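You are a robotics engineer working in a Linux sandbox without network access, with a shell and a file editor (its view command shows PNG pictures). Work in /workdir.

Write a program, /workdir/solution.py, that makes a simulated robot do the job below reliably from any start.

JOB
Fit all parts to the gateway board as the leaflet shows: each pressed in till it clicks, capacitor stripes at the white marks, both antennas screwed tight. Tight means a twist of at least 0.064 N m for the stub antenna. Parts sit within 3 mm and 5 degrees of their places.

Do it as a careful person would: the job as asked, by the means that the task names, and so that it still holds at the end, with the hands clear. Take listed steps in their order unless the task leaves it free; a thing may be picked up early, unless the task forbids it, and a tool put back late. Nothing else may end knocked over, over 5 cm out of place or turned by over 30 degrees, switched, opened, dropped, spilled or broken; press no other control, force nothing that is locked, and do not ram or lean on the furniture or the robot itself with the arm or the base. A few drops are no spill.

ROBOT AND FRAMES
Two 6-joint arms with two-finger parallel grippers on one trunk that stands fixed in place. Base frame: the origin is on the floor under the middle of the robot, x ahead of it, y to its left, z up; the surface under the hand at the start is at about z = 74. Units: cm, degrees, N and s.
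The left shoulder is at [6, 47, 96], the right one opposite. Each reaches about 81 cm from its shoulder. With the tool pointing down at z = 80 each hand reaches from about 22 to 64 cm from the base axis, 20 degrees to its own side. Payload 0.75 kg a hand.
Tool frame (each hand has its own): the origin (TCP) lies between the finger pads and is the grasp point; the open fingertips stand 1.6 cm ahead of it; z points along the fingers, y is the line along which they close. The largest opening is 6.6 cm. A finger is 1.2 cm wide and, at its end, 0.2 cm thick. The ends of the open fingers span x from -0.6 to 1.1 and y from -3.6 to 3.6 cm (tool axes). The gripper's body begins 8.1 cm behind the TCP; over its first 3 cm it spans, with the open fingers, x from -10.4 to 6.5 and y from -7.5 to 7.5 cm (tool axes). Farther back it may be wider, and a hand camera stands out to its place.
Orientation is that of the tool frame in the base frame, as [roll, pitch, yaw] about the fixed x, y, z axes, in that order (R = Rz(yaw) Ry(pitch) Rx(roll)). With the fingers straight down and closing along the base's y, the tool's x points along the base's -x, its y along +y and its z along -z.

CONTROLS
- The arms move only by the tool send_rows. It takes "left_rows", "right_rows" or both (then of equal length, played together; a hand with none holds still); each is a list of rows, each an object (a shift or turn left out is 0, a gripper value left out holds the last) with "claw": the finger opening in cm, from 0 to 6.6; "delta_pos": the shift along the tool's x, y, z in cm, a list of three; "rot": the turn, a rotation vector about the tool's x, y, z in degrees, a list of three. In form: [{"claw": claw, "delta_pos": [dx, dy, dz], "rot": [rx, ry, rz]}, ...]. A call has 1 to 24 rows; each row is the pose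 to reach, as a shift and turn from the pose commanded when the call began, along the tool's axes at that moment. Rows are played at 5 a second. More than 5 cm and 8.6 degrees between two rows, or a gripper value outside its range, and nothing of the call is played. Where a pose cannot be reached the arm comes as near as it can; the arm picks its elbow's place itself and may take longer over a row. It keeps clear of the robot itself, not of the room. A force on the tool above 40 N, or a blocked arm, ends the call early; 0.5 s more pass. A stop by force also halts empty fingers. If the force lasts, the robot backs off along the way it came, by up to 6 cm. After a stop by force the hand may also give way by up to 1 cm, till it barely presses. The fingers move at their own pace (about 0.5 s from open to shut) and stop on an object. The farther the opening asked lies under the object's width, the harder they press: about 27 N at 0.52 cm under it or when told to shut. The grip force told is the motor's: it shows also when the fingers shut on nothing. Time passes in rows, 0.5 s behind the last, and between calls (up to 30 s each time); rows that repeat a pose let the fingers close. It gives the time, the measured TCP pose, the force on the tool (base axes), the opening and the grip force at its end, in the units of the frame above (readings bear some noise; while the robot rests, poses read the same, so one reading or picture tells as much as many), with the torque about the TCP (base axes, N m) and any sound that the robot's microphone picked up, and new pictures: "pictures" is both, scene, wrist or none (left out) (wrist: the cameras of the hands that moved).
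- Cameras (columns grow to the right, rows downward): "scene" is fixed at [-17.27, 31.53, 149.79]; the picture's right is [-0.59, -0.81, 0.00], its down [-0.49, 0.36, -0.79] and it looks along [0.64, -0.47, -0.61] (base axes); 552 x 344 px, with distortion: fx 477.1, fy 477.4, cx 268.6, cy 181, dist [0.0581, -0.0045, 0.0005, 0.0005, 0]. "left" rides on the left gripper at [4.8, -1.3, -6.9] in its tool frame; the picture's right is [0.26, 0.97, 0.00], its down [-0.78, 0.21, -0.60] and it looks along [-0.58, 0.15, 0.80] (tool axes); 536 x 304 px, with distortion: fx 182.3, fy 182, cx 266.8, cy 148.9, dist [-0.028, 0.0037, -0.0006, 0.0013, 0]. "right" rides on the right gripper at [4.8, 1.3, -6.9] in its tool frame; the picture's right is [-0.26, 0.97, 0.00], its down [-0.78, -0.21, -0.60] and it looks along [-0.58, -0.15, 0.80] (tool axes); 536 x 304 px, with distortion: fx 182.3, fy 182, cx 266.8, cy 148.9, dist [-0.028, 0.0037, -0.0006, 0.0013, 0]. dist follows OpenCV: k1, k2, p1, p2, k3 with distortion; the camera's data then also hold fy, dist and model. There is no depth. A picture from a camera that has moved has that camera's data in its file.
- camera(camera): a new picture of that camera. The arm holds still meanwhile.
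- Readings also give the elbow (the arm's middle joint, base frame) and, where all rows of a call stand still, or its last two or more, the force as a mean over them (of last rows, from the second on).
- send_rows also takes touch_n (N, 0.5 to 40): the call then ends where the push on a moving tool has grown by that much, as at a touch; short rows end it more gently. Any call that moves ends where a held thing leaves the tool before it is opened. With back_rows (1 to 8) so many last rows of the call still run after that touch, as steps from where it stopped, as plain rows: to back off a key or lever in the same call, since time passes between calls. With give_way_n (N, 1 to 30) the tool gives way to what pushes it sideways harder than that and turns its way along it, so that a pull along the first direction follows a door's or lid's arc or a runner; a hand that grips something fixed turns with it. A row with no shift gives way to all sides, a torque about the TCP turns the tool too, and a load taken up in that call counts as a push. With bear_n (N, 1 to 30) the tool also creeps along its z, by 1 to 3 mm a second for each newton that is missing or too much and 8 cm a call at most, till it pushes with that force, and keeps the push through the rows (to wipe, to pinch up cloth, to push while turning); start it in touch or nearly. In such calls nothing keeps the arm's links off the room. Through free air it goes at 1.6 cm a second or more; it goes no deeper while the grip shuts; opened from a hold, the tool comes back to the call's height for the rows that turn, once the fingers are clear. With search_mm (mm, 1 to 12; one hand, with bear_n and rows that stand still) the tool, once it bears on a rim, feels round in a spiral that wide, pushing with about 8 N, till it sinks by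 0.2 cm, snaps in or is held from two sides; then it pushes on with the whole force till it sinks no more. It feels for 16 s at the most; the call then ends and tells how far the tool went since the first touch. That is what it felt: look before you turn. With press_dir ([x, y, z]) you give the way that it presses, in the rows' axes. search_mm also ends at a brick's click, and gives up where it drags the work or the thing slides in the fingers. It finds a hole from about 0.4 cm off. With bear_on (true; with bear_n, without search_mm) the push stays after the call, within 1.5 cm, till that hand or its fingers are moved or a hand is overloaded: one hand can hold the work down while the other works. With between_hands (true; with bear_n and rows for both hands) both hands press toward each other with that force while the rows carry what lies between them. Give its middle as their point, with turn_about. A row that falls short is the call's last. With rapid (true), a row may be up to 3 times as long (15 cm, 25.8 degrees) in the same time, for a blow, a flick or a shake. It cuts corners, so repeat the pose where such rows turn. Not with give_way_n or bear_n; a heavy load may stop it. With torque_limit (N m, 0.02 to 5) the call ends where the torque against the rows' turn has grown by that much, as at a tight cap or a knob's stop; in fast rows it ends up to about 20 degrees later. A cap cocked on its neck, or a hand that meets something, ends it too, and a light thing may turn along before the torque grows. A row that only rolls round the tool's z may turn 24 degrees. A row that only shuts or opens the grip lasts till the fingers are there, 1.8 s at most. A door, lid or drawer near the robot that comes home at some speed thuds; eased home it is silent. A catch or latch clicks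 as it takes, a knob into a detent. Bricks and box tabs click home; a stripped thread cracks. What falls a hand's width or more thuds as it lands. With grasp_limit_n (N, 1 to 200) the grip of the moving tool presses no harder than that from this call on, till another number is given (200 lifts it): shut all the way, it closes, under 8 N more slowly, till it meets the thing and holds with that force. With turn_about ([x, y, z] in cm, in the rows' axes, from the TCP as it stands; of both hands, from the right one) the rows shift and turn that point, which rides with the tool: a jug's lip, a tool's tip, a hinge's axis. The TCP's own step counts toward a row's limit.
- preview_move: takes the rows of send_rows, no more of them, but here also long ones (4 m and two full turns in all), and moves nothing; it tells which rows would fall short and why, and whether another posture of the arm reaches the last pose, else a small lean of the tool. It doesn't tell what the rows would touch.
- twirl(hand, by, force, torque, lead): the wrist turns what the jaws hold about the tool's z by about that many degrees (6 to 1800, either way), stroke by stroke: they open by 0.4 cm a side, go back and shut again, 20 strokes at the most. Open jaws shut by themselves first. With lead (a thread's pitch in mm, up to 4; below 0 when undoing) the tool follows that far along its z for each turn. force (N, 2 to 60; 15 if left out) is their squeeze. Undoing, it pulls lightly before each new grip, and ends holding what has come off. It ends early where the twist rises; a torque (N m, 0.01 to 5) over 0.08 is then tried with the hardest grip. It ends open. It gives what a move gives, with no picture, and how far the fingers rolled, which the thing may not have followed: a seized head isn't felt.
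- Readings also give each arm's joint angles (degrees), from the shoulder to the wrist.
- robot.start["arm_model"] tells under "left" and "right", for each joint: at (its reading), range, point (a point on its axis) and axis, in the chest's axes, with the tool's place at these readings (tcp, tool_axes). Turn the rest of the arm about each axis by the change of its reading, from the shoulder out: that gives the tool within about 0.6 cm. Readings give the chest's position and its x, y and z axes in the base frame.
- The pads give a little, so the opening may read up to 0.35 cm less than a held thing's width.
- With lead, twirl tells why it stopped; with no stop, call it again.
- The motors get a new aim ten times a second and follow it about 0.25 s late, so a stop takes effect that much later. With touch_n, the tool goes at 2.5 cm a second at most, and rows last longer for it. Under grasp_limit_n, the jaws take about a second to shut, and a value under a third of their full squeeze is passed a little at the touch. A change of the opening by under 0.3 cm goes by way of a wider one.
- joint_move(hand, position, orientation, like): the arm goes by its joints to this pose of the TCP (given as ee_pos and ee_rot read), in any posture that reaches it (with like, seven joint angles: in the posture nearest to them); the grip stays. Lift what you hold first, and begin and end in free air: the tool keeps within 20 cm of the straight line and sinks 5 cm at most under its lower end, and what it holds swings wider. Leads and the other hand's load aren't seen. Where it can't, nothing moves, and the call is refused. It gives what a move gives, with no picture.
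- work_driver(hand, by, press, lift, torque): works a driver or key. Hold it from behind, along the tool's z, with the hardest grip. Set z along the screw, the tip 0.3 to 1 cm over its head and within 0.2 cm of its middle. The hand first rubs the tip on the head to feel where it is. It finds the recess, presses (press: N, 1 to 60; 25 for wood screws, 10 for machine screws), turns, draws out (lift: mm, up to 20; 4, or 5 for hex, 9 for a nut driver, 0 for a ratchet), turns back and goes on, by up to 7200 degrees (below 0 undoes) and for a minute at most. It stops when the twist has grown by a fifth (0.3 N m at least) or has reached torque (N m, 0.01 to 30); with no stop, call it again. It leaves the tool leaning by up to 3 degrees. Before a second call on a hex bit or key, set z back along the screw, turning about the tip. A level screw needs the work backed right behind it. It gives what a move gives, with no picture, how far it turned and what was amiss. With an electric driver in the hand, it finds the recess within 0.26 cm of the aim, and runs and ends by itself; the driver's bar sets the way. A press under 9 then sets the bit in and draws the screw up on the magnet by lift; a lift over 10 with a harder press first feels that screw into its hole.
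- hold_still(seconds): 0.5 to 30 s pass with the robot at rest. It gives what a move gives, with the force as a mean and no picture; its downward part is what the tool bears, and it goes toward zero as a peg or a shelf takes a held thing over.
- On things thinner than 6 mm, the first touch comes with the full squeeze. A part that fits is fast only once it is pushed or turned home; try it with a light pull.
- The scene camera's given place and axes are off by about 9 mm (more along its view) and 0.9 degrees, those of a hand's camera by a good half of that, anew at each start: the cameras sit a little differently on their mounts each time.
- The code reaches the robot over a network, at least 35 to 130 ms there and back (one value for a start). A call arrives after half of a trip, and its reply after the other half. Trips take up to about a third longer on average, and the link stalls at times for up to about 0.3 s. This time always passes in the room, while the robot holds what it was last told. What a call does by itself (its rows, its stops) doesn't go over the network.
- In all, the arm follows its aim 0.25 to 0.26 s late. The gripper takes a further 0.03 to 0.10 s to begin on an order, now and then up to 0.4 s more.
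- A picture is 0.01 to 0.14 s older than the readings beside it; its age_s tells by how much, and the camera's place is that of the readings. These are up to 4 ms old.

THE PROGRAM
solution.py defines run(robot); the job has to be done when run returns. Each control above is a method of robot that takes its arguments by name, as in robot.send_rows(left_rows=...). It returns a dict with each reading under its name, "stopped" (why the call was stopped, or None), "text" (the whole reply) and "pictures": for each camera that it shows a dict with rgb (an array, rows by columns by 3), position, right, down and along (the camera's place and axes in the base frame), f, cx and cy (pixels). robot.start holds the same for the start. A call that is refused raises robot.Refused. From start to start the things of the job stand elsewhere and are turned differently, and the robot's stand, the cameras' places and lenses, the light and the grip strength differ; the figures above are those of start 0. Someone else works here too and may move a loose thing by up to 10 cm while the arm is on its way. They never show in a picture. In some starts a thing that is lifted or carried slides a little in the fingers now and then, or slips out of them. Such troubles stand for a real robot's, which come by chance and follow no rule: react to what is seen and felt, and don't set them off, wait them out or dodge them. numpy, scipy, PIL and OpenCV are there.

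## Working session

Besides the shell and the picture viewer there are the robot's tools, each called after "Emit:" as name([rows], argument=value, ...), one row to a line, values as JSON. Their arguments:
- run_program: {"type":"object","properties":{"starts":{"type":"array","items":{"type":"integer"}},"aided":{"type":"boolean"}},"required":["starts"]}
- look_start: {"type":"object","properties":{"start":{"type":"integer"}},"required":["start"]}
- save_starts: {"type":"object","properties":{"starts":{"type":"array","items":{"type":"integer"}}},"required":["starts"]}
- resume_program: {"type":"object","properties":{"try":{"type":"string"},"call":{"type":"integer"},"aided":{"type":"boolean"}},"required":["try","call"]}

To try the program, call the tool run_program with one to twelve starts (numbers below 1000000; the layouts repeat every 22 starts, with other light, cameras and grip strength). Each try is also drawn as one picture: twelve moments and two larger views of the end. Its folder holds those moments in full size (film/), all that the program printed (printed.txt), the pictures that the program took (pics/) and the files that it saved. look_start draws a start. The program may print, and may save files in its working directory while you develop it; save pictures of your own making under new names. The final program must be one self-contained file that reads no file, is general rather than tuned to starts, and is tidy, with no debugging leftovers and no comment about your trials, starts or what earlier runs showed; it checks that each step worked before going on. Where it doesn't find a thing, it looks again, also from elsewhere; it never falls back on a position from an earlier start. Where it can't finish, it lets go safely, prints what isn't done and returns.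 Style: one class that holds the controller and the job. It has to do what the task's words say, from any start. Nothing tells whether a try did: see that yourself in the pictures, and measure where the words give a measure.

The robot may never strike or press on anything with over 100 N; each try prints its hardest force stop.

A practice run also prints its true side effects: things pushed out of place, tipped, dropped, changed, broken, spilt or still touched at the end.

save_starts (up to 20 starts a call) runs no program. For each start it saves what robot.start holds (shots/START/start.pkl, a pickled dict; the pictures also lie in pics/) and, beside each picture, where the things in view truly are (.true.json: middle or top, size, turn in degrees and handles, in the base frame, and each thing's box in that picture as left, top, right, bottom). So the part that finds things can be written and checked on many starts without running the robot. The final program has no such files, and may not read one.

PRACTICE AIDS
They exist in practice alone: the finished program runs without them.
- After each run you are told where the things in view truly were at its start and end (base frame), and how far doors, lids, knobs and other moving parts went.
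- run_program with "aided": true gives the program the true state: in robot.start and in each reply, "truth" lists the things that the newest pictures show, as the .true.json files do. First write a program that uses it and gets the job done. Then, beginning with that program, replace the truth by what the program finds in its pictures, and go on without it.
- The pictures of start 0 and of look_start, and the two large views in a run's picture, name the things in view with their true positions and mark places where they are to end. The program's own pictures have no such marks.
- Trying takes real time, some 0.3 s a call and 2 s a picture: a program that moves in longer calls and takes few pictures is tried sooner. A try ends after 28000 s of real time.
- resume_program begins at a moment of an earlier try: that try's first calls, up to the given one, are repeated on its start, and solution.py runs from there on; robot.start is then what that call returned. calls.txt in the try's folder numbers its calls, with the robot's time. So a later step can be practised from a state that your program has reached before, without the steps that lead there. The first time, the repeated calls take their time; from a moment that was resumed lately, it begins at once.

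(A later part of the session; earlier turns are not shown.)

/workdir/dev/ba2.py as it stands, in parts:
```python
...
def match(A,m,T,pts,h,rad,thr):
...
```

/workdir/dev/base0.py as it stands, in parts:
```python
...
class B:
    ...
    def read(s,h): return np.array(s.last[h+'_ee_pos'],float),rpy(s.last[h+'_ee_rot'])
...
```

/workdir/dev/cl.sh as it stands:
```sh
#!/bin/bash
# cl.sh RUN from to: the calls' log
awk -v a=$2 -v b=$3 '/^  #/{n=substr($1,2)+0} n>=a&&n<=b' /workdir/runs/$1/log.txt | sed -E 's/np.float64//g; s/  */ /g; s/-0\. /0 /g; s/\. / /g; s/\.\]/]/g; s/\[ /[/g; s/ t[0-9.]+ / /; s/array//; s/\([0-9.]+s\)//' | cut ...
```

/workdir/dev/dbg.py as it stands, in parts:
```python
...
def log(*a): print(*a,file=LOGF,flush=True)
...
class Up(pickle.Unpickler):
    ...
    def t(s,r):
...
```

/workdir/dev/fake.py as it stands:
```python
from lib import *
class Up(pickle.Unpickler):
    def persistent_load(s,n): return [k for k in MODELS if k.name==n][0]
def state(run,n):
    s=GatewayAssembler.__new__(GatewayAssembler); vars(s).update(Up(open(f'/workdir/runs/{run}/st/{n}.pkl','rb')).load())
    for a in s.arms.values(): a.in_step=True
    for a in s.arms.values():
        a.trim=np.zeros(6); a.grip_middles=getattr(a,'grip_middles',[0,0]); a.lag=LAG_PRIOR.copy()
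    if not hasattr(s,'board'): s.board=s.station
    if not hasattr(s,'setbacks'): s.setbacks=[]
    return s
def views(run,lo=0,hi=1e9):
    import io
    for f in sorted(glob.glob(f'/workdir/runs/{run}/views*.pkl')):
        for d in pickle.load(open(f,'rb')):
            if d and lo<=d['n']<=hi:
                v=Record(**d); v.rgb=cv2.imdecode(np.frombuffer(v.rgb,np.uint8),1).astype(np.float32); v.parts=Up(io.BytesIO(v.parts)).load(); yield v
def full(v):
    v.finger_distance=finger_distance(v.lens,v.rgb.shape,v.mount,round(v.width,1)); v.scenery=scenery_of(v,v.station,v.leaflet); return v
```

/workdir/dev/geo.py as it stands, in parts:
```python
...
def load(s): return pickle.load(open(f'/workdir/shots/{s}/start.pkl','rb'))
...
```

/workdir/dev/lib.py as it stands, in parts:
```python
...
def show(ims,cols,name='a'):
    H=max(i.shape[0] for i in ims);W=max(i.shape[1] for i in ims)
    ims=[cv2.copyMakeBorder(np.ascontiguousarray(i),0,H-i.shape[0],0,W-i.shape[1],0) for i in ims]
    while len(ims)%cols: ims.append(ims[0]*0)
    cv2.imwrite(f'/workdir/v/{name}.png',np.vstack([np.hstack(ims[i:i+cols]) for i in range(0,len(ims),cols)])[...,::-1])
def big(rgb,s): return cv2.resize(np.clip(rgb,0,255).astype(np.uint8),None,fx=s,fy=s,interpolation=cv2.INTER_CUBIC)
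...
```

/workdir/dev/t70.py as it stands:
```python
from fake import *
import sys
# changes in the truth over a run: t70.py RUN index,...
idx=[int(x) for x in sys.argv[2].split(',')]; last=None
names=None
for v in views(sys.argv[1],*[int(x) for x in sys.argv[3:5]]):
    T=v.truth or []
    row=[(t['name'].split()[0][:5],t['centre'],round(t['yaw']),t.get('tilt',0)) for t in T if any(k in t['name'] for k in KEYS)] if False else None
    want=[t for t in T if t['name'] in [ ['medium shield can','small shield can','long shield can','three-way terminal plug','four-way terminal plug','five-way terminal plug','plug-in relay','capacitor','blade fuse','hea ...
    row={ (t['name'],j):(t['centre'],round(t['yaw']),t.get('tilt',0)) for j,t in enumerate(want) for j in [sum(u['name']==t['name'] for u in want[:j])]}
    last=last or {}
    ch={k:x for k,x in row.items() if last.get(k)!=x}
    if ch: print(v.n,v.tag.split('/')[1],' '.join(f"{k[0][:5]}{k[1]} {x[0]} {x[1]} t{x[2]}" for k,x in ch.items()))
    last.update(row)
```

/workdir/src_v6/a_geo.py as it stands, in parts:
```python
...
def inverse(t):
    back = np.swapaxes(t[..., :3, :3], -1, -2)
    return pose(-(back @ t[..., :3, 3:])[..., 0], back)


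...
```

```bash
cd /workdir/dev; python t70.py 028_start41 7 700 760; python t70.py 028_start23 6 395 470; ls ../runs/028_start23 ../runs/028_start23/film; nproc; free -g | head -2
```

```text
701 go_over capac0 [33.0, -31.1, 76.3] -11 t90 capac1 [47.9, -18.1, 77.8] -90 t0
706 look_from capac0 [33.3, -31.1, 75.1] -11 t90
716 pick capac0 [33.1, -31.0, 78.0] -10 t90
718 go_over capac0 [47.9, -21.5, 79.5] -86 t1
719 sight_socket capac0 [47.9, -21.6, 78.8] -86 t1
734 stands_in capac0 [48.0, -21.6, 78.0] -89 t3 capac1 [48.0, -18.1, 77.8] -90 t1
739 insert capac0 [47.9, -21.4, 78.8] -90 t4 capac1 [47.8, -18.0, 78.8] -90 t2
752 look_from capac0 [47.9, -21.1, 78.3] -90 t4 capac1 [48.0, -17.6, 78.4] -90 t4
399 pick plug-0 [42.3, -37.0, 78.6] -90 t2 plug-1 [46.7, -47.5, 75.2] 90 t95 plug-2 [62.3, -6.3, 79.1] -148 t1
400 go_over plug-2 [42.3, -39.8, 80.5] -91 t0
401 sight_socket plug-2 [42.3, -40.0, 79.6] -91 t0
410 insert plug-0 [42.3, -37.0, 78.6] -90 t1 plug-2 [42.6, -40.0, 79.7] -93 t0
417 insert plug-2 [42.5, -40.2, 79.6] -93 t0
428 insert plug-2 [42.5, -40.2, 79.7] -93 t2
440 insert plug-0 [42.4, -37.0, 79.1] -90 t3 plug-2 [42.4, -39.7, 79.6] -90 t2
453 insert plug-0 [42.5, -37.4, 79.2] -90 t3 plug-2 [42.5, -40.0, 79.7] -91 t2
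465 insert plug-0 [42.3, -37.4, 79.2] -90 t3 plug-2 [42.2, -40.1, 79.8] -91 t1
469 go_over plug-0 [42.4, -37.1, 78.9] -90 t4 plug-2 [32.1, -30.3, 77.0] 172 t21
../runs/028_start23:
calls.pkl
calls.txt
film
film.png
log.txt
pics
printed.txt
solution.py
st
views00.pkl
views01.pkl
views02.pkl
views03.pkl
views04.pkl
views05.pkl
views06.pkl
views07.pkl
views08.pkl

../runs/028_start23/film:
00_0s.png
01_57s.png
02_143s.png
03_267s.png
04_521s.png
05_803s.png
06_1102s.png
07_1357s.png
08_1854s.png
09_2279s.png
10_2948s.png
11_3126s.png
2
               total        used        free      shared  buff/cache   available
Mem:               3           0           3           0           0           3
```

```bash
cd /workdir/dev; cat t55.py; cat > t120.py <<'E'
from fake import *
import sys
for v in views(sys.argv[1],int(sys.argv[2]),int(sys.argv[3])):
    c=inverse(v.station)@v.camera
    print(v.n,v.tag[:30],v.hand[0],np.round(c[:3,3]),np.round(c[:3,2],1))
E
python t120.py 028_start23 1030 1060; python t120.py 028_start23 1 22
```

```text
from fake import *
import sys
run=sys.argv[1]; ns=[int(x) for x in sys.argv[2].split(',')]; ims=[]
for v in views(run):
    if v.n in ns:
        im=big(v.rgb[10:250,130:450],2); cv2.putText(im,f'{v.n} {v.tag[:30]}',(4,16),0,.55,(255,255,0),2); ims.append(im)
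show(ims,3)
1034 rest/stands_in/insert/advance r [-10. -10.   4.] [ 1.  -0.2 -0.1]
1039 travel/go_over/press_top/attem r [ -5. -10.  14.] [ 0.6 -0.1 -0.8]
1047 travel/look_from/sweep/search r [ -8. -12.  18.] [ 0.4 -0.2 -0.9]
1048 travel/look_from/sweep/search r [ 1. -4. 17.] [ 0.6 -0.1 -0.8]
1049 travel/look_from/sweep/search r [-5. -4. 17.] [ 0.3 -0.3 -0.9]
1050 travel/look_from/sweep/search r [-2. -0. 17.] [ 0.3 -0.3 -0.9]
1051 travel/go_over/pick/advance r [-2. -6. 12.] [ 0.5 -0.2 -0.9]
1056 lift/pick/advance/attempt r [-2. -6. 13.] [ 0.5 -0.2 -0.9]
1057 travel/go_over/lay_down/advanc r [-17.  -5.   7.] [ 0.2  0.5 -0.8]
4 travel/look_from/calibrate_arm r [-7. -2. 26.] [ 0.5 -0.  -0.9]
5 travel/look_from/calibrate_arm r [-15.  -1.  22.] [ 0.6 -0.3 -0.7]
7 travel/look_from/calibrate_arm r [-9.  9. 15.] [ 0.3 -0.4 -0.9]
9 travel/look_from/calibrate_arm r [ -0. -18.  16.] [-0.2  0.5 -0.9]
10 travel/look_from/calibrate_arm r [-7. 18. 15.] [ 0.1 -0.7 -0.7]
12 travel/look_from/calibrate_arm r [-7. -3. 15.] [ 0.5 -0.2 -0.9]
14 travel/look_from/calibrate_arm r [-11.  -7.  15.] [ 0.3  0.6 -0.7]
15 travel/look_from/calibrate_arm r [-5. 13. 15.] [ 0.5 -0.1 -0.9]
17 travel/look_from/calibrate_arm l [-11.  17.  24.] [ 0.4  0.1 -0.9]
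19 travel/look_from/calibrate_arm l [-5. 27. 22.] [ 0.  -0.7 -0.7]
20 travel/look_from/calibrate_arm l [-0. 20. 15.] [-0.2 -0.5 -0.8]
22 travel/look_from/calibrate_arm l [-10.  14.  15.] [ 0.5  0.2 -0.8]
```

View /workdir/runs/028_start23/film/11_3126s.png

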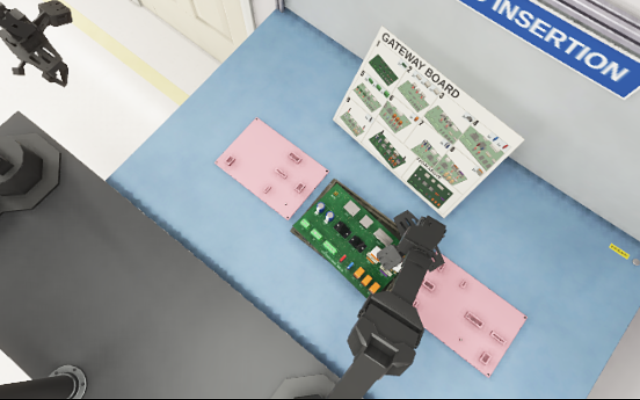

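```bash
cd /workdir/dev; cat > t121.py <<'E'
from fake import *
import sys
ims=[]
for spec in sys.argv[1:]:
    run,ns=spec.split(':'); ns=[int(x) for x in ns.split(',')]
    for v in views(run,min(ns),max(ns)):
        if v.n in ns:
            im=big(np.clip(255*(v.rgb[0:230,110:450]/255)**0.6,0,255),2); cv2.putText(im,f'{v.n} {v.tag[:30]}',(4,16),0,.55,(255,255,0),2); ims.append(im)
show(ims,2)
E
python t121.py 028_start23:9,14,1047,1049
```

```text
(no output)
```

View /workdir/v/a.png

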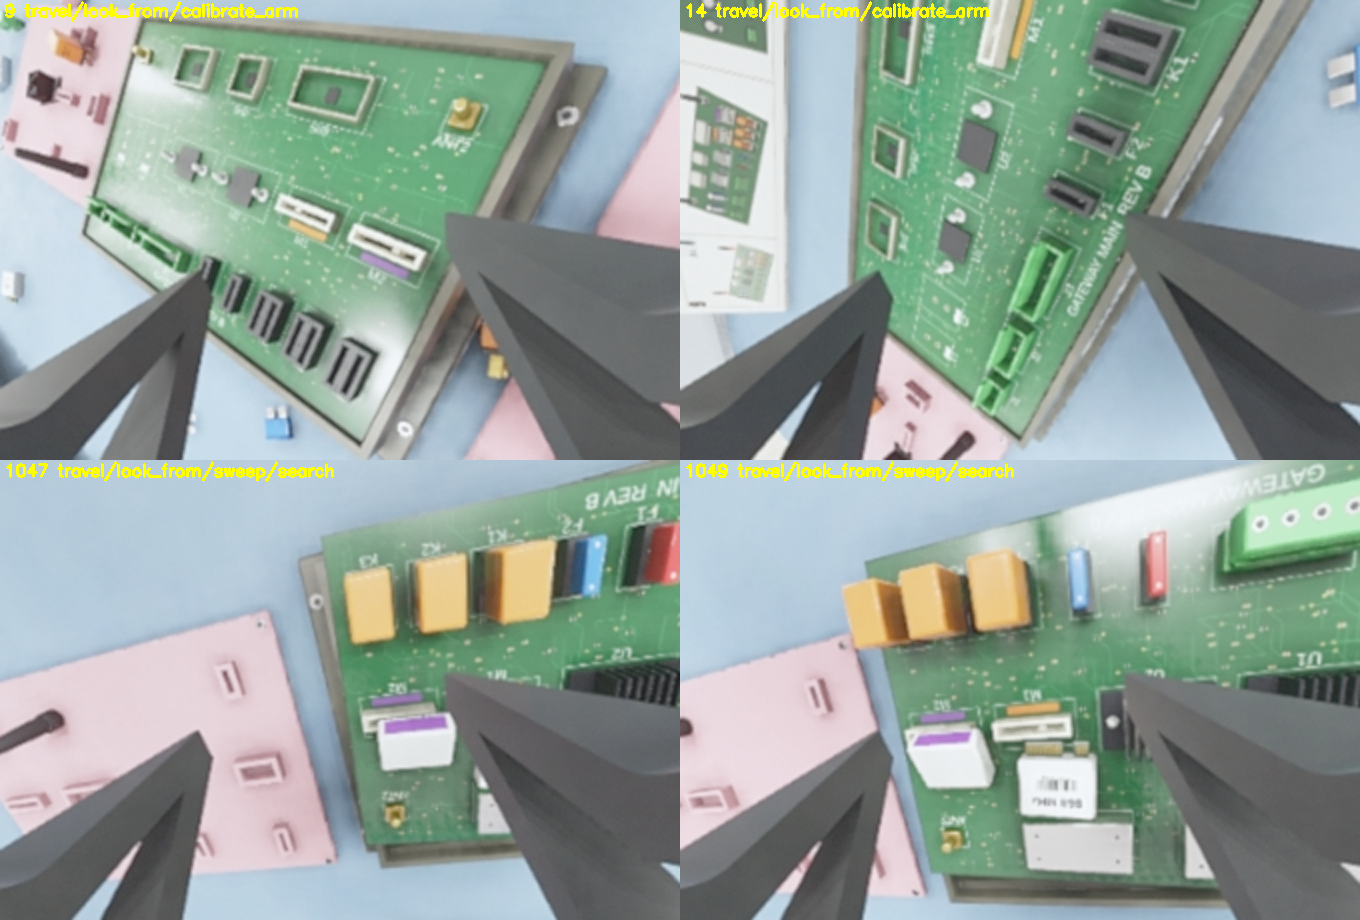

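```bash
cd /workdir/dev; cat > t122.py <<'E'
import re,glob,sys,pickle,numpy as np
# deep entries that were pulled out again, and whether seated cans rose in the next view
for run in sorted(glob.glob('/workdir/runs/02[5678]_*')):
    V={}
    for f in sorted(glob.glob(run+'/views*.pkl')):
        for d in pickle.load(open(f,'rb')):
            if d: V[d['n']]=(d['tag'],d['truth'])
    ups=[]
    for n,(tag,T) in V.items():
        z=[t['centre'][2] for t in T or [] if 'shield can' in t['name'] and 77.25<t['centre'][2]<78.2 and t.get('tilt',0)<4 and n>260]
        if len(z)>=2: ups.append(n)
    L=open(run+'/log.txt').read().split('\n'); n=0; out=[]
    for i,l in enumerate(L):
        m=re.match(r'  #(\d+)',l)
        if m: n=int(m[1])
        m=re.match(r'FEEL_IN (.*) (True|False) off \[(.*)\] depth (\S+)',l)
        if m:
            o=np.array(m[3].split(),float); d=float(m[4])
            if m[2]=='False' and o[2]<d-0.15: out.append(f"{n} {m[1][:8]} A xy {o[0]:.2f},{o[1]:.2f} sunk {d-o[2]:.2f}")
        m=re.match(r'PRESS_HOME (.*) False off \[(.*)\]',l)
        if m:
            o=np.array(m[2].split(),float); s=[x for x in L[i+1:i+5] if x.startswith('STANDS_IN')]
            if s and 'False' in s[0]: out.append(f"{n} {m[1][:8]} S xy {o[0]:.2f},{o[1]:.2f} z {o[2]:.2f}")
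    if run.endswith(('028_start23','028_start41')): out=out[:3]
    print(run[-11:],'UP',ups[:3],len(ups),'|',' | '.join(out))
E
python t122.py
```

```text
/025_start0 UP [] 0 | 159 medium c S xy 0.15,0.16 z 0.65 | 176 medium c S xy -0.57,-0.15 z 0.46 | 774 relay S xy -0.42,0.17 z -0.02 | 845 relay S xy -0.36,-5.52 z -0.53 | 879 relay S xy -2.20,0.56 z -1.04 | 893 relay S xy -2.95,0.76 z -1.08 | 906 relay S xy -2.23,0.64 z -0.66 | 939 relay S xy -2.42,0.45 z -0.81 | 952 relay S xy -1.60,0.65 z -0.86 | 965 relay S xy -2.14,0.45 z -0.85 | 997 relay S xy -2.29,0.73 z -0.75 | 1009 relay S xy -1.33,0.49 z -0.52 | 1021 relay S xy -1.05,0.53 z -0.52 | 1051 relay S xy -2.28,0.55 z -1.16 | 1064 relay S xy -2.35,0.72 z -1.36 | 1077 relay S xy -1.90,0.47 z -1.08 | 1109 relay S xy -1.81,0.57 z -1.20 | 1121 relay S xy -0.80,0.25 z -0.61 | 1134 relay S xy -2.14,0.71 z -1.13 | 1164 relay S xy -1.17,0.53 z -0.60 | 1177 relay S xy -1.33,0.59 z -1.30 | 1189 relay S xy -0.73,0.48 z -0.66 | 1220 relay S xy -1.25,0.71 z -0.62 | 1233 relay S xy -1.86,0.57 z -1.18 | 1245 relay S xy -1.19,0.62 z -0.59 | 1275 relay S xy -2.08,0.66 z -1.40 | 1288 relay S xy -2.29,0.57 z -0.97 | 1301 relay S xy -2.04,0.76 z -1.35 | 1332 relay S xy -1.65,0.84 z -1.17 | 1345 relay S xy -2.11,1.04 z -1.15 | 1357 relay S xy -1.30,0.62 z -0.60 | 1386 relay S xy -0.81,0.56 z -0.66 | 1399 relay S xy -1.95,0.86 z -1.06 | 1412 relay S xy -2.33,0.84 z -1.37 | 1442 relay S xy -0.83,0.60 z -0.65 | 1455 relay S xy -2.09,0.82 z -1.03 | 1467 relay S xy -1.24,0.69 z -0.63
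025_start12 UP [] 0 | 1020 capacito A xy 0.31,-0.06 sunk 0.16 | 1173 capacito A xy -0.34,0.72 sunk 0.17 | 1239 capacito A xy -0.41,0.43 sunk 0.18 | 1325 capacito A xy -0.17,0.48 sunk 0.16 | 1394 capacito A xy -0.25,0.07 sunk 0.17 | 1460 capacito A xy -0.09,0.20 sunk 0.17
/025_start2 UP [] 0 | 726 capacito A xy 0.08,-0.09 sunk 0.17 | 796 capacito A xy -0.16,-0.33 sunk 0.19
/025_start5 UP [] 0 | 
/026_start1 UP [] 0 | 
026_start10 UP [575] 1 | 572 relay S xy -0.31,-0.03 z -0.12 | 763 purple r S xy -0.17,0.15 z -0.18 | 781 purple r S xy -0.09,0.16 z -0.14 | 1011 orange r S xy -0.49,-0.26 z -0.29 | 1079 orange r A xy -0.38,-0.05 sunk 1.12
026_start11 UP [] 0 | 
/026_start3 UP [] 0 | 
/026_start4 UP [] 0 | 
/026_start6 UP [] 0 | 
/026_start7 UP [] 0 | 
/026_start8 UP [] 0 | 
/027_start1 UP [] 0 | 274 heat sin A xy -0.19,-0.11 sunk 0.68
027_start10 UP [] 0 | 
027_start11 UP [] 0 | 157 heat sin A xy 0.06,0.15 sunk 0.18
027_start13 UP [] 0 | 1150 capacito A xy 0.10,0.02 sunk 0.22 | 1157 capacito A xy 0.13,-0.03 sunk 0.25 | 1166 capacito A xy -0.09,-0.03 sunk 0.25 | 1176 capacito A xy -0.02,0.14 sunk 0.27 | 1192 capacito S xy -0.81,0.45 z -0.59
027_start14 UP [715] 1 | 342 red fuse A xy 0.10,0.09 sunk 0.26 | 350 red fuse A xy -0.13,-0.37 sunk 1.12 | 710 capacito A xy -0.02,0.04 sunk 0.20 | 723 capacito A xy 0.01,0.01 sunk 0.16
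027_start15 UP [] 0 | 
027_start16 UP [783, 788, 789] 22 | 152 small ca A xy 0.04,0.02 sunk 0.17 | 160 small ca A xy -0.15,0.01 sunk 0.17 | 169 small ca A xy 0.19,-0.03 sunk 0.17 | 176 small ca A xy 0.04,0.25 sunk 0.18 | 184 small ca A xy 0.07,-0.13 sunk 0.20 | 216 small ca A xy 0.09,0.00 sunk 0.23 | 224 small ca A xy -0.02,-0.00 sunk 0.22 | 231 small ca A xy -0.14,0.05 sunk 0.24 | 241 small ca A xy 0.28,0.02 sunk 0.24 | 251 small ca A xy 0.02,-0.25 sunk 0.24 | 260 small ca A xy -0.00,0.23 sunk 0.24 | 268 small ca A xy 0.19,-0.25 sunk 0.24 | 279 small ca A xy -0.28,-0.07 sunk 0.26 | 306 small ca A xy 0.01,0.10 sunk 0.26 | 315 small ca A xy 0.00,-0.05 sunk 0.25 | 327 small ca A xy -0.06,0.22 sunk 0.28 | 337 small ca A xy 0.03,-0.12 sunk 0.29 | 352 small ca S xy 0.31,0.40 z 0.27 | 368 small ca S xy -0.32,0.17 z 0.23 | 523 red fuse A xy -0.04,0.13 sunk 0.19 | 533 red fuse A xy -0.59,-0.27 sunk 1.34 | 721 4-way pl A xy -0.06,0.21 sunk 0.85 | 727 4-way pl A xy -0.06,0.29 sunk 0.87 | 735 4-way pl A xy -0.18,0.21 sunk 0.91
027_start17 UP [] 0 | 
027_start18 UP [] 0 | 256 red fuse A xy -0.07,-0.27 sunk 1.01 | 270 red fuse S xy -0.22,0.09 z -0.57
/027_start3 UP [] 0 | 71 small ca S xy 0.01,-0.18 z -0.25
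028_start22 UP [] 0 | 
028_start23 UP [440, 453, 465] 283 | 436 relay A xy 0.07,0.30 sunk 0.29 | 663 capacito A xy -0.03,0.01 sunk 0.23 | 710 orange r A xy -0.00,-0.03 sunk 0.18
028_start24 UP [] 0 | 552 capacito A xy -0.15,0.01 sunk 0.16
028_start26 UP [] 0 | 587 capacito A xy 0.08,0.11 sunk 0.20
028_start27 UP [1077] 1 | 68 long can A xy -0.11,0.12 sunk 0.27 | 744 capacito A xy 0.07,-0.06 sunk 0.17 | 761 capacito A xy -0.06,0.09 sunk 0.16 | 771 capacito A xy -0.01,-0.18 sunk 0.17 | 780 capacito A xy 0.16,-0.17 sunk 0.16 | 791 capacito A xy -0.07,-0.19 sunk 0.16 | 799 capacito A xy -0.06,0.35 sunk 0.16 | 809 capacito A xy 0.08,0.25 sunk 0.16 | 1029 orange r S xy 0.10,-0.06 z 0.03 | 1051 orange r S xy 0.03,-0.02 z 0.02 | 1064 orange r S xy 0.09,0.06 z -0.00 | 1135 antenna A xy -0.13,-0.06 sunk 0.20 | 1144 antenna A xy 0.03,0.08 sunk 0.21 | 1151 antenna A xy 0.14,-0.11 sunk 0.20 | 1160 antenna A xy 0.23,0.04 sunk 0.20
028_start28 UP [] 0 | 
028_start29 UP [] 0 | 
028_start30 UP [549, 560, 572] 5 | 181 blue fus A xy -0.31,-0.03 sunk 0.82 | 189 blue fus A xy -0.46,0.00 sunk 0.81 | 410 3-way pl A xy 0.20,-0.08 sunk 0.38 | 419 3-way pl A xy -0.02,-0.13 sunk 0.27 | 545 relay A xy 0.01,0.01 sunk 0.21 | 568 relay A xy -0.01,0.05 sunk 0.17 | 580 relay A xy 0.02,0.05 sunk 0.16
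028_start31 UP [] 0 | 488 relay A xy 0.24,-0.00 sunk 0.33 | 504 relay S xy -0.62,0.05 z -0.72 | 520 relay S xy -0.56,-0.02 z -0.73 | 534 relay S xy 0.06,-0.03 z -0.93
028_start32 UP [] 0 | 
028_start34 UP [] 0 | 
028_start41 UP [739, 752, 754] 173 | 733 capacito S xy 0.13,-0.24 z -0.04 | 806 purple r A xy -0.18,0.11 sunk 0.34 | 876 purple r S xy -0.09,0.07 z 0.20
```

```bash
cd /workdir; cat src/p_plan.py; grep -n "def sits_still" -A22 src/d_fit.py; cat dev/x11.py
```

```text
    # ------------------------------------------------------------ planning

    def seat_of(self, kind, socket):
        return self.station @ pose(kind.seat + (*SOCKETS[socket][0], 0))

    def staging_places(self, part, rests):
        """Poses in which a part could be laid down on free mat, to be taken up anew."""
        spots = grid(np.arange(25, 46, 1.5), np.arange(-62, 46, 1.5), TABLE_HEIGHT + 0.3)
        room = np.min([(spots @ o.normals.T + o.heights).max(1) for o in self.obstacles(part)], 0)
        crowded = 6 * np.maximum(6 - room, 0) + 999 * (room < 3.2)
        chosen = {np.argmin(np.linalg.norm(spots[:, :2] - wish, axis=1) + crowded) for wish in ((30, 0), (35, -30), (36, 25))}
        spins = pose(rotation=about(EZ, np.arange(0, 360, 20)))
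        return np.concatenate([pose(spots[i] - 0.3 * EZ) @ spins @ rest for rest in rests for i in chosen])

    def reach_room(self, hand, tools):
        """The room that true tool poses leave the joints, in degrees; beyond reach it falls with the distance."""
        wrists = apply(inverse(self.arms[hand].base), tools[:, :3, 3] - HAND_LENGTH * tools[:, :3, 2])
        beyond = np.linalg.norm(wrists - SHOULDER[hand], axis=1) - UPPER_ARM - FOREARM
        return np.where(beyond > 0, -15 - 5 * beyond, self.posture(hand, tools)[1])

    def awkwardness(self, hand, tools):
        """How ill true tool poses suit an arm for fine work; infinite where it cannot do it."""
        q, room = self.posture(hand, tools)
        room = np.minimum(room, self.posture(hand, shifted(tools, 3 * EZ))[1])
        reach = np.linalg.norm((tools[:, :3, 3] - SHOULDER[hand])[:, :2], axis=1)
        cants = np.degrees(np.arcsin(np.abs(tools[:, 2, 1]).clip(0, 1)))
        cost = ((slant(tools[:, :3, 2]) / 32) ** 2 + (cants / 14) ** 2 + np.maximum(12 - room, 0) ** 2 / 20
                + np.maximum(reach - 50, 0) / 8 + np.maximum(25 - np.abs(q[:, 4]), 0) / 5
                + np.maximum(50 - q[:, 2], 0) ** 2 / 100)
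        return np.where(room > 2, cost, np.inf)

    def grasp_costs(self, part, places, seated):
        """What it costs each hand to hold a part at each of these places with each of its grasps, before the fingertips' room."""
        kind, grasps = part.kind, grasps_of(part.kind)
        usual = pose([grasp.places[grasp.cost.argmin()] for grasp in grasps], [grasp.axes for grasp in grasps])
        ups, first = places[:, 2, :3], np.arange(len(places)) == 0
        leans = np.degrees(np.arccos(np.clip(-ups @ usual[:, :3, 2].T, -1, 1)))
        cants = np.degrees(np.arcsin(np.abs(ups @ usual[:, :3, 1].T).clip(0, 1)))
        able = np.nonzero((leans < 58) & (cants < np.where(first, 50, 35)[:, None]))
        costs = np.full((2, *leans.shape), np.inf, np.float32)
        for i, hand in enumerate(HANDS):
            costs[i][able] = self.awkwardness(hand, places[able[0]] @ usual[able[1]]) * (1 + 0.5 * seated[able[0]])
        costs[:, 0] += (0 if part.flat else 1) * leans[0] / 20
        if len(kind.bulk) == 2 and kind.name != "heat sink":
            costs[:, ~first & ~seated & (ups[:, 2] > 0.9)] += TOPPLE_TOLL
        camera_rise = unit((usual @ MOUNT["right"])[:, :3, 3] - kind.height * EZ)[:, 2]
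        costs[:, seated] += np.where(camera_rise < 0.55, np.inf, 0) if kind.name == "capacitor" else 3 * (camera_rise < 0.38)
        for p in np.nonzero(first | seated)[0]:
            axes = (places[p] @ usual)[:, :3, :3]
            for setback in self.setbacks_at(kind, places[p]):
                if setback.hand:
                    costs[HANDS.index(setback.hand), p, angle_of(axes @ setback.axes.T) < 25] += 4
            # A part that is seated between the hand and a free socket would be in the way there.
            for gap in (places[seated] - places[p])[:, :3, 3] if seated[p] else ():
                costs[:, p] += 1.6 * np.maximum(axes[:, :, 2] @ gap, 0) * (np.linalg.norm(gap) < 4)
        return costs

    def plan(self, part, sockets):
        """The first carry on the best route of a part into one of these sockets, or with none to a free spot."""
        kind, grasps, obstacles = part.kind, grasps_of(part.kind), self.obstacles(part)
        seats = [(socket, self.seat_of(kind, socket) @ pose(rotation=spin)) for socket in sockets for spin in kind.symmetry[:4]]
        places = np.array([part.place] + [seat for _, seat in seats] + list(self.staging_places(part, kind.rests)))
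        seated = (np.arange(len(places)) > 0) & (np.arange(len(places)) <= len(seats))
        costs, checked, best = self.grasp_costs(part, places, seated), {}, Record(cost=np.inf, carry=None)

        @functools.cache
        def snugness(p, g):
            own = [placed(body, places[p]) for body in kind.bulk[1:]]
            return tip_costs(grasps[g], places[p], obstacles + own, 0.12 if seated[p] else 0.02)

        def check(h, g, a, b):
            grasp, hand = grasps[g], HANDS[h]
            rating = grasp.cost + snugness(a, g) + snugness(b, g)
            hold = pose(grasp.places[rating.argmin()], grasp.axes)
            openings = [self.free_opening(hand, places[p] @ hold, grasp.width, obstacles) if np.isfinite(rating.min())
                        else grasp.width if np.isfinite(snugness(p, g).min()) else None for p in (a, b)]
            for p, opening in zip((a, b), openings):
                if opening is None:
                    costs[h, p, g] = np.inf
            if None not in openings:
                cramped = 0.5 - self.room_on_board(hand, places[b] @ hold, grasp.width) if seated[b] else 0
                costs[h, b if a == 0 and not seated[b] else a, g] += rating.min() + 2 * (openings[0] < grasp.width + 1) + 10 * cramped
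                checked[h, g, a, b] = Record(hand=hand, hold=hold, width=grasp.width, opening=openings[0], release=openings[1],
                                             goal=places[b], socket=seats[b - 1][0] if seated[b] else None, rough=False)

        def total(route):
            return sum(costs[h, a, g] + costs[h, b, g] + REGRASP_TOLL for h, g, a, b in route)

        for margin in np.arange(0.01, 8, 0.01):
            route = cheapest_route(costs, seated if sockets else np.arange(len(places)) > 0, REGRASP_TOLL)
            if route is None or total(route) > best.cost - margin:
                break
            for carry in set(route) - set(checked):
                check(*carry)
            if set(route) <= set(checked) and total(route) < best.cost:
                best = Record(cost=total(route), carry=checked[route[0]])
        return best.carry

    def room_on_board(self, hand, tool, width):
        """How far a hand at this pose stays from the seated parts, up to half a cm."""
        neighbours = [placed(body, part.place) for part in self.seated() for body in part.kind.bulk]
        return clearance(tool[None], *hand_skin(self.arms[hand].mount, width), neighbours, 0.5)[0]

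    def free_opening(self, hand, tool, width, obstacles):
        """The opening with which a hand comes down to this pose well between the part and its neighbours, or None."""
        tools = shifted(tool, np.outer([0, 1.5], way_in(tool)))

        def free(extra):
            return clearance(tools, *hand_skin(self.arms[hand].mount, min(width + extra, OPEN)), obstacles, 0.5).min() > -0.01

        steps = len(list(itertools.takewhile(free, (0, 0.5, 0.9, 1.4, 1.9))))
        if steps > 1 and self.posture(hand, tools)[1].min() > 1:
            return min(width + (0.5, 0.7, 1.05, 1.4)[steps - 2], OPEN)
        return None

    def plan_snatch(self, part):
        """A rough grasp, askew if need be, for a part that lies where no proper one is possible."""
        kind, obstacles = part.kind, self.obstacles(part)
        points, margins = hand_skin(np.eye(4), 0)
        finger = np.arange(len(FINGER_SKIN))

        def holds(hand, start, steps):
            axes = turn(steps[:, :3]) @ start
            spans = kind.hull.vertices @ axes[:, :, 1].T
            tips = kind.bulk[0].vertices.mean(0) + (axes[:, :, ::2] @ steps[:, 3:, None])[..., 0]
            tips += axes[:, :, 1] * ((spans.min(0) + spans.max(0)) / 2 - (tips * axes[:, :, 1]).sum(1))[:, None]
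            hold, opening = pose(tips, axes) @ pose(-FINGERTIP), np.ptp(spans, axis=0) + 0.8
            tools = part.place @ hold
            room = clearance(tools, *(rows[2 * len(finger):] for rows in hand_skin(self.arms[hand].mount, 0)), obstacles, 0.3)
            for side in (1, -1):
                room = np.minimum(room, clearance(tools @ pose(np.outer(side * opening / 2, EY)), points[finger] * (1, side, 1),
                                                  margins[finger], obstacles, 0.3))
            flaws = (np.maximum(-room, 0) + np.maximum(opening - OPEN, 0) + np.maximum(4 - self.reach_room(hand, tools), 0) / 10)
            cost = askew_cost(kind, hold) + (np.abs(tools[:, 2, 1]) / 0.3) ** 2 + 3 * (0.3 - room) + 60 * flaws
            for setback in self.setbacks_at(kind, part.place):
                cost += 4 * (setback.hand == hand and angle_of(tools[:, :3, :3] @ setback.axes.T) < 20)
            return cost, hold, opening, flaws

        options = []
        for hand in HANDS:
            starts = part.place[:3, :3].T @ ATTITUDES
            starts = starts[self.posture(hand, pose(middle_of(kind, part.place), ATTITUDES) @ pose(-FINGERTIP))[1] > 0]
            if len(starts):
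                for start in starts[np.argsort(holds(hand, starts, np.tile([0, 0, 0, 0, 0.2], (len(starts), 1)))[0])[:6]]:
                    step = best_of(lambda steps: -holds(hand, start, steps)[0], (8, 8, 8, 0.4, 0.4), 8, 80, self.rng)[0]
                    cost, hold, opening, flaws = (value[0] for value in holds(hand, start, step[None]))
                    if flaws < 0.08 and cost < 30:
                        options.append(Record(cost=cost, hand=hand, hold=hold, opening=min(opening, OPEN), rough=True,
                                              width=np.ptp(kind.bulk[0].vertices, axis=0)[np.abs(hold[:3, 1]).argmax()]))
        return min(options, key=lambda option: option.cost, default=None)

218:def sits_still(part, before, now):
219-    """Whether a held part shows the same edges, at the same pixels, in two views of its hand's camera."""
220-    def slopes(view):
221-        soft = cv2.GaussianBlur(np.log(view.rgb + 12), (0, 0), 0.8)
222-        both = np.dstack([cv2.Sobel(soft, cv2.CV_32F, 1 - k, k) for k in (0, 1)])[mask]
223-        return both / np.sqrt(np.square(both).sum(1, keepdims=True) + 0.09)
224-
225-    mask = covered_by(before, [Record(kind=part.kind, place=before.tool @ part.in_hand)], 0.08) & (before.finger_distance > 1.5)
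226-    a, b = slopes(before), slopes(now)
227-    return (a * b).sum() >= 0.56 * np.sqrt((a * a).sum() * (b * b).sum())
228-
229-
230-# Per round of the search: blur, shift and turn of the trials, trials for each pose, poses kept.
231-SEARCH_ROUNDS = ((0.3, 0.45, 5, 3, 40), (0.3, 0.22, 8, 8, 20), (0.3, 0.13, 6, 12, 10), (0.12, 0.1, 4, 20, 6),
232-                 (0.06, 0.06, 2.5, 25, 3))
233-
234-
235-def distinct(kind, places):
236-    """The poses that differ clearly from all before them."""
237-    turned = (places[:, None, :3, :3] @ kind.symmetry).reshape(len(places), -1, 9)
238-    alike = (turned @ places[:, :3, :3].reshape(-1, 9).T).max(1) > 1 + 2 * np.cos(np.radians(14))
239-    middles = apply(places, [kind.height / 2 * EZ])[:, 0]
240-    alike &= np.linalg.norm(middles[:, None] - middles, axis=-1) < 0.6
def curve(s,st,axis,sign,name):
    h=st.hand; a=s.arms[h]; foot=inverse(st.hold); path=s.stroke_path(st,axis)[::sign]; start=s.tool_at(h,path[0])@foot
    k=np.abs(path-a.q).sum(1).argmin()
    if k: s.follow(h,path[:k][::-1])
    s.creep(h,start,foot); s.line_up(h,start,foot,.1); s.rest(h,0); w=a.width; T=[]
    for q in path[1:]:
        s.follow(h,[q],False,force=(foot,-3*EZ)); T.append(round(100*s.reply['right_ft_torque'][2]))
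    log('CURVE',name,w,T,rel(s,s.tool(h)@foot)[:3,3],s.sounds); s.rest(h,STROKE_OPENING)
def run(robot):
    s=GatewayAssembler(Spy(robot))
    try:
        restore(s,'/workdir/runs/018_start1/st/37.pkl'); s.setbacks=[]
        p=[p for p in s.parts if p.state=='seated'][0]
        st,axis=s.tighten(p); log('strokes',st.angles[[0,-1]],st.width); H=[]
        for i in range(10):
            usual=np.median(H,0) if len(H)>1 else np.full(30,9.)
            t=s.stroke(st,axis,usual); log('STROKE',i,(100*t).round().astype(int).tolist())
            if len(H)>1 and (t-usual[:len(t)]>.1).sum()>2: break
            H.append(t)
        rod=Record(**{**vars(st),'hold':shifted(st.hold,1.65*EZ),'width':1.0})
        curve(s,st,axis,1,'fwd'); curve(s,st,axis,-1,'back'); curve(s,st,axis,1,'fwd'); curve(s,st,axis,1,'fwd')
        s.lift('right',1.7); curve(s,rod,axis,1,'rod fwd');  curve(s,rod,axis,-1,'rod back'); curve(s,rod,axis,-1,'rod back'); curve(s,rod,axis,1,'rod fwd'); curve(s,rod,axis,1,'rod fwd'); curve(s,rod,axis,1,'rod fwd')
        s.lift('right',6.5)
    except Exception: log(traceback.format_exc())
    dump(s)
```

```bash
cd /workdir/dev; ./cl.sh 028_start30 532 600 150 | grep -v "line_up" | cut -c1-130; python t70.py 028_start30 2,6 530 600 | cut -c1-150
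```

```text
 #532 bear/feel_in r* [-5.64 -12.29 1.03] rv [0.2 0.4 -1.1] F [5 -2 16] w 2.26 28.6 
 #533 bear/feel_in r* [-5.64 -12.29 1.02] rv [0.6 0.1 -1.2] F [4 -1 22] w 2.26 28.1 
FEEL_IN relay False off [0.02 -0.03 0.75 0.95 -0.19 -1.14] depth 0.82 
 #534 dip/hop r* [-5.6 -12.31 1.22] rv [0.4 -0.4 -0.8] F [5 -2 -8] w 2.26 28.4 
 #535 dip/hop r* [-5.55 -12.29 1.35] rv [0.3 -0.6 -0.6] F [6 -2 -7] w 2.26 27.8 
 #536 rest/insert r* [-5.41 -12.32 1.61] rv [0.2 -1.1 -0.7] F [-1 -1 0] w 2.26 28.5 
 #541 dip/touch_down r* [-5.61 -12.22 1.18] rv [0.9 -0.2 -1.1] F [-4 1 8] w 2.26 27.7 
 #542 bear/feel_in r* [-5.63 -12.22 1.17] rv [0.9 -0.1 -1.1] F [4 0 5] w 2.26 28.9 
 #543 bear/feel_in r* [-5.67 -12.22 1.03] rv [1.1 -0.1 -1.1] F [4 -1 12] w 2.26 28.5 
 #544 bear/feel_in r* [-5.66 -12.22 1.01] rv [1.4 -0.5 -1.2] F [0 0 16] w 2.26 28.1 
 #545 bear/feel_in r* [-5.65 -12.25 0.88] rv [1.5 -0.6 -1.3] F [8 -3 16] w 2.26 28.6 
FEEL_IN relay False off [0.01 0.01 0.61 1.8 -0.94 -1.15] depth 0.82 
 #546 dip/hop r* [-5.62 -12.23 1.13] rv [1.3 -1 -0.8] F [4 -1 -10] w 2.26 28.3 
 #547 dip/hop r* [-5.6 -12.28 1.28] rv [1 -1.4 -0.4] F [7 -1 -8] w 2.26 28.0 
 #548 dip/hop r* [-5.57 -12.33 1.46] rv [0.8 -1.7 -0.1] F [8 -2 -9] w 2.26 28.2 
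 #549 rest/insert r* [-5.58 -12.34 1.45] rv [0.7 -1.9 0.1] F [4 -1 -2] w 2.26 28.5 
 #554 dip/touch_down r* [-5.6 -12.49 1.38] rv [0.5 -0.4 -0.7] F [-5 -1 10] w 2.26 28.1 
 #555 bear/feel_in r* [-5.6 -12.48 1.4 ] rv [0.6 -0.3 -0.8] F [1 -2 8] w 2.26 28.3 
 #556 bear/feel_in r* [-5.71 -12.45 1.38] rv [1 -0.1 -1.1] F [0 -1 11] w 2.26 28.3 
 #557 bear/feel_in r* [-5.7 -12.45 1.34] rv [1.2 -0.1 -1.3] F [-3 -1 17] w 2.26 28.1 
FEEL_IN relay False off [-0.04 -0.19 1.08 1.53 -0.4 -1.24] depth 0.82 
 #558 dip/hop r* [-5.69 -12.44 1.36] rv [1.2 -0.1 -1.2] F [4 -2 -9] w 2.26 28.6 
 #559 dip/hop r* [-5.6 -12.5 1.54] rv [1 -0.5 -1.1] F [6 -2 -8] w 2.26 28.3 
 #560 rest/insert r* [-5.6 -12.5 1.54] rv [1 -0.5 -1.1] F [2 -2 -1] w 2.26 28.3 
 #565 dip/touch_down r* [-5.66 -12.19 1.08] rv [0.4 0.2 -0.2] F [-2 -1 2] w 2.26 28.3 
 #566 bear/feel_in r* [-5.65 -12.19 0.98] rv [0.6 0.1 -0.4] F [5 -2 2] w 2.26 27.9 
 #567 bear/feel_in r* [-5.65 -12.21 0.95] rv [1.2 0.1 -1 ] F [3 -3 12] w 2.26 28.5 
 #568 bear/feel_in r* [-5.68 -12.21 0.92] rv [1.6 0.2 -1.2] F [1 -2 15] w 2.26 28.4 
FEEL_IN relay False off [-0.01 0.05 0.65 1.96 -0.1 -1.14] depth 0.82 
 #569 dip/hop r* [-5.66 -12.19 1.14] rv [1.6 0 -0.9] F [2 0 -9] w 2.26 28.6 
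 #570 dip/hop r* [-5.66 -12.2 1.23] rv [1.6 0 -0.9] F [4 -2 -9] w 2.26 28.8 
 #571 dip/hop r* [-5.68 -12.17 1.37] rv [1.6 0 -0.6] F [0 -2 -9] w 2.26 28.3 
 #572 rest/insert r* [-5.68 -12.17 1.38] rv [1.6 -0.1 -0.6] F [0 0 -3] w 2.26 28.1 
 #577 dip/touch_down r* [-5.65 -12.19 0.97] rv [0.6 0.1 -0.6] F [-3 -2 6] w 2.26 28.2 
 #578 bear/feel_in r* [-5.65 -12.19 0.96] rv [1.1 0.2 -0.7] F [-2 -2 5] w 2.26 28.1 
 #579 bear/feel_in r* [-5.65 -12.2 0.95] rv [1.6 0.1 -1 ] F [1 -3 9] w 2.26 28.3 
 #580 bear/feel_in r* [-5.64 -12.21 0.93] rv [2.3 0.2 -1.4] F [5 -4 15] w 2.26 27.9 
FEEL_IN relay False off [0.02 0.05 0.66 2.66 -0.07 -1.28] depth 0.82 
 #581 dip/hop r* [-5.68 -12.21 1.23] rv [2.3 0 -1.1] F [2 -2 -10] w 2.26 28.6 
 #582 dip/hop r* [-5.65 -12.18 1.31] rv [2.3 -0.1 -1 ] F [5 -3 -9] w 2.26 28.2 
 #583 rest/insert r* [-5.67 -12.18 1.33] rv [2.3 -0.1 -1 ] F [-3 -2 -3] w 2.26 28.3 
 #588 dip/touch_down r* [-5.66 -12.19 1.06] rv [1.6 0 -0.7] F [3 -5 5] w 2.26 28.6 
 #589 bear/feel_in r* [-5.66 -12.19 1.06] rv [1.9 0.1 -1 ] F [2 -4 5] w 2.26 27.9 
 #590 bear/feel_in r* [-5.65 -12.19 1.05] rv [2.5 0.1 -1.3] F [4 -4 9] w 2.26 28.3 
 #591 bear/feel_in r* [-5.66 -12.19 1.04] rv [3 0.2 -1.7] F [5 -4 13] w 2.26 28.2 
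FEEL_IN relay False off [0.01 0.06 0.77 3.36 -0.14 -1.58] depth 0.82 
 #592 dip/hop r* [-5.62 -12.16 1.28] rv [3.1 -0.2 -1.5] F [7 -5 -8] w 2.26 28.2 
 #593 rest/insert r* [-5.63 -12.15 1.29] rv [3.1 -0.2 -1.5] F [3 -3 -4] w 2.26 28.8 
TROUBLE the relay does not go into K3
 #594 rest/recover r* [-5.63 -12.15 1.29] rv [3.1 -0.2 -1.5] F [3 -3 -3] w 2.26 28.8 
 #595 lift/recover r* [-5.59 -12.06 3.83] rv [3.2 -0.4 -1.8] F [1 -1 -6] w 2.26 28.2 
 #596 travel/go_over r* [-15.97 -0.52 -1.38] rv [0.3 0.4 80.3] F [-5 -1 2] w 2.26 28.6 
REFIT 1 [0 0 0 0 0 0] 
 #597 creep/lay_down r* [-15.82 -0.45 -2.4 ] rv [0 -0.3 80.2] F [-1 -2 10] w 2.26 28.4 
 #598 creep/lay_down r* [-15.81 -0.43 -2.4 ] rv [0.3 0 80.2] F [-7 -4 13] w 2.26 28.6 
 #599 rest/let_go r [-15.06 -0.52 -0.19] z [-0.5 0.09 -0.86] F [5 1 -5] w 3.76 0.1 
 #600 lift/let_go r [-15.11 -0.51 3.28] z [-0.5 0.09 -0.86] F [1 0 -6] w 3.76 0.1 
CHECKPOINT 600 relay [32.5 -30.5 75.7] up[0 0 1] m1.07 cpu 206
536 insert long 0 [53.8, -35.2, 77.2] -90 t0 plug-0 [42.4, -39.6, 78.5] -90 t0 plug-1 [42.4, -37.0, 78.6] -90 t1 plug-2 [42.6, -42.3, 79.7] 89 t2
549 insert long 0 [53.8, -35.3, 77.6] -90 t1 plug-0 [42.4, -39.7, 79.0] -90 t2 plug-1 [42.4, -37.1, 79.0] -90 t2 plug-2 [42.4, -42.3, 79.6] 90 t2
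560 insert long 0 [53.8, -35.5, 77.7] -90 t1 plug-0 [42.4, -39.8, 79.1] -90 t2 plug-1 [42.4, -37.2, 79.1] -90 t2 plug-2 [42.4, -42.5, 79.7] 89 t1
572 insert long 0 [53.8, -35.2, 77.5] -90 t1 plug-0 [42.3, -39.5, 78.9] -90 t1 plug-1 [42.3, -36.9, 78.9] -90 t1 plug-2 [42.3, -42.2, 79.5] 89 t1
583 insert plug-0 [42.3, -39.5, 78.8] -90 t1 plug-1 [42.3, -36.9, 78.8] -90 t1 plug-2 [42.3, -42.2, 79.4] 89 t2
593 insert long 0 [53.8, -35.2, 77.4] -90 t1 plug-0 [42.4, -39.5, 78.7] -90 t1 plug-1 [42.4, -36.9, 78.7] -90 t1 plug-2 [42.4, -42.2, 79.4] 89 t2
596 go_over long 0 [53.8, -35.2, 77.2] -90 t0 plug-0 [42.4, -39.6, 78.5] -90 t0 plug-1 [42.4, -37.0, 78.6] -90 t0 plug-2 [32.0, -30.6, 76.7] 170 t0
```

```bash
cd /workdir/dev; cat lib.py | head -30; cat ed.py; sed -n 1,58p ../src/c_see.py
```

```text
import os,glob; os.environ['OPENBLAS_NUM_THREADS']='1'
exec(''.join(open(f).read() for f in sorted(glob.glob('/workdir/src/[a-y]_*.py'))))
import pickle,json,time
from scipy.optimize import least_squares
np.set_printoptions(precision=3,suppress=True,linewidth=170)
def show(ims,cols,name='a'):
    H=max(i.shape[0] for i in ims);W=max(i.shape[1] for i in ims)
    ims=[cv2.copyMakeBorder(np.ascontiguousarray(i),0,H-i.shape[0],0,W-i.shape[1],0) for i in ims]
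    while len(ims)%cols: ims.append(ims[0]*0)
    cv2.imwrite(f'/workdir/v/{name}.png',np.vstack([np.hstack(ims[i:i+cols]) for i in range(0,len(ims),cols)])[...,::-1])
def big(rgb,s): return cv2.resize(np.clip(rgb,0,255).astype(np.uint8),None,fx=s,fy=s,interpolation=cv2.INTER_CUBIC)
def dots(im,uv,s,c=(255,0,0),r=1,o=(0,0)):
    for u in np.reshape(uv,(-1,2)): cv2.circle(im,tuple((((u-o+.5)*s-.5)*16).round().astype(int).tolist()),int(r*16),c,-1,cv2.LINE_AA,4)
def wire(im,lens,T,body,s,c=(255,0,0),o=(0,0),vis=True):
    eye=inverse(T)[:3,3]; f=body.planes[:,:3]@eye+body.planes[:,3]>0
    for (a,b),sd in zip(body.lines,body.sides):
        if vis and not f[sd].any(): continue
        if f[sd].all() and body.planes[sd[0],:3]@body.planes[sd[1],:3]>.9: continue
        P=apply(T,np.linspace(a,b,12)); P=P[(P[:,2]>.5)&(np.abs(P[:,:2]).max(1)<2.5*P[:,2])]
        if len(P)>1: cv2.polylines(im,[(((project(lens,P)-o+.5)*s-.5)*16).round().astype(np.int32)],False,c,1,cv2.LINE_AA,4)
def load(run,pick=None):
    L=pickle.load(open(f'/workdir/runs/{run}/log.pkl','rb')); V=[]; masks={}
    if 'views' not in L: L['views']=[d for f in sorted(glob.glob(f'/workdir/runs/{run}/views*.pkl')) for d in pickle.load(open(f,'rb'))]
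    for d in (L['views'] if pick is None else [L['views'][i] for i in pick]):
        a=L['arms'][d['hand']]; v=Record(**d)
        if isinstance(v.rgb,bytes): v.rgb=cv2.imdecode(np.frombuffer(v.rgb,np.uint8),1)
        v.rgb=v.rgb.astype(np.float32)
        v.tool=(a['base'] if 'base' in a else pose(a['shift']))@forward(v.hand,v.q+a['offsets']); v.camera=v.tool@a['mount']; k=(v.hand,round(v.width,1))
        if k not in masks: masks[k]=finger_distance(v.lens,v.rgb.shape,a['mount'],k[1])
        v.finger_distance=masks[k]; V.append(v)
def sub(p,a,b,n=1):
    p='/workdir/'+(p if '/' in p else 'src/'+p+'.py'); s=open(p).read(); assert a in s,(p,a[:80]); open(p,'w').write(s.replace(a,b) if n==0 else s.replace(a,b,n))
def method(p,name,new):
    import re
    p='/workdir/src/'+p+'.py'; s=open(p).read(); m=re.search(r'^( *)def '+name+r'\(',s,re.M); ind=m.group(1)
    e=re.search(r'\n\n+(?= {0,%d}\S)'%len(ind),s[m.start():]); end=m.start()+e.start() if e else len(s.rstrip('\n'))
    open(p,'w').write(s[:m.start()]+new.strip('\n')+s[end:] if new.strip() else s[:m.start()]+s[end:].lstrip('\n'))
# ---------------------------------------------------------------- measuring with the hand cameras

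def pixel_slopes(lens, camera, points, normals):
    """How far each point's pixel moves along its normal as the point moves along the outer axes."""
    local = apply(inverse(camera), points)
    change = project(lens, local[:, None] + 0.01 * np.eye(3)) - project(lens, local)[:, None]
    return 100 * (change * normals[:, None]).sum(-1) @ camera[:3, :3].T


def step_slopes(slopes, points, pivot):
    """The same for a step of the whole body that the points belong to."""
    return np.c_[slopes, np.radians(np.cross(points - pivot, slopes))]


def robust_step(slopes, errors, sigma, prior, offset):
    """The step that best removes the errors while keeping near the prior, and what the errors tell of it."""
    step = np.zeros(slopes.shape[1])
    for softness in (6.0, 3.0, 2.0, 2.0):
        weight = 1 / sigma ** 2 / (1 + ((errors - slopes @ step) / sigma / softness) ** 2) ** 2
        information = (slopes.T * weight) @ slopes
        step = np.linalg.solve(information + prior, slopes.T @ (weight * errors) - prior @ offset)
    return step, information, np.abs(errors - slopes @ step) < 2.5 * sigma


def joined(*finders):
    return lambda camera: [np.concatenate(column) for column in zip(*(find(camera) for find in finders))]


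def fit_camera(lens, camera, start, spread, stages):
    """Refines a camera's pose; each stage finds points of known lines in the picture."""
    prior = np.diag(1 / np.square(spread))
    for find, sigma in stages:
        points, normals, errors, clear = find(camera)
        points, normals, errors = points[clear], normals[clear], errors[clear]
        slopes = -step_slopes(pixel_slopes(lens, camera, points, normals), points, camera[:3, 3])
        step, information, good = robust_step(slopes, errors, sigma, prior, difference(camera, start))
        camera = nudged(camera, step)
    return Record(camera=camera, information=information, found=int(good.sum()), tried=len(clear))


def search_camera(lens, start, spread, shapes, widths, rng):
    """Coarse search for the camera's pose at which each set of lines encloses its marked pixels."""
    total = np.zeros(6)
    for i, width in enumerate(widths):
        images = [cv2.GaussianBlur(inside, (0, 0), 0.6 * width) for _, _, inside in shapes]

        def score(steps):
            back = inverse(nudged(start, total + steps))
            contrasts = []
            for (points, directions, _), image in zip(shapes, images):
                pixels, normals = line_normals(lens, apply(back, points), directions @ back[:, :3, :3].swapaxes(1, 2))
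                contrast = sample(image, pixels - width * normals) - sample(image, pixels + width * normals)
                contrasts.append(contrast * in_picture(image, pixels))
            return np.hstack(contrasts).mean(1) - 0.002 * (((total + steps) / spread) ** 2).sum(1)

        total = total + best_of(score, np.array(spread) / (1 + 1.5 * i), 8, 300, rng)[0]
    return nudged(start, total)
```

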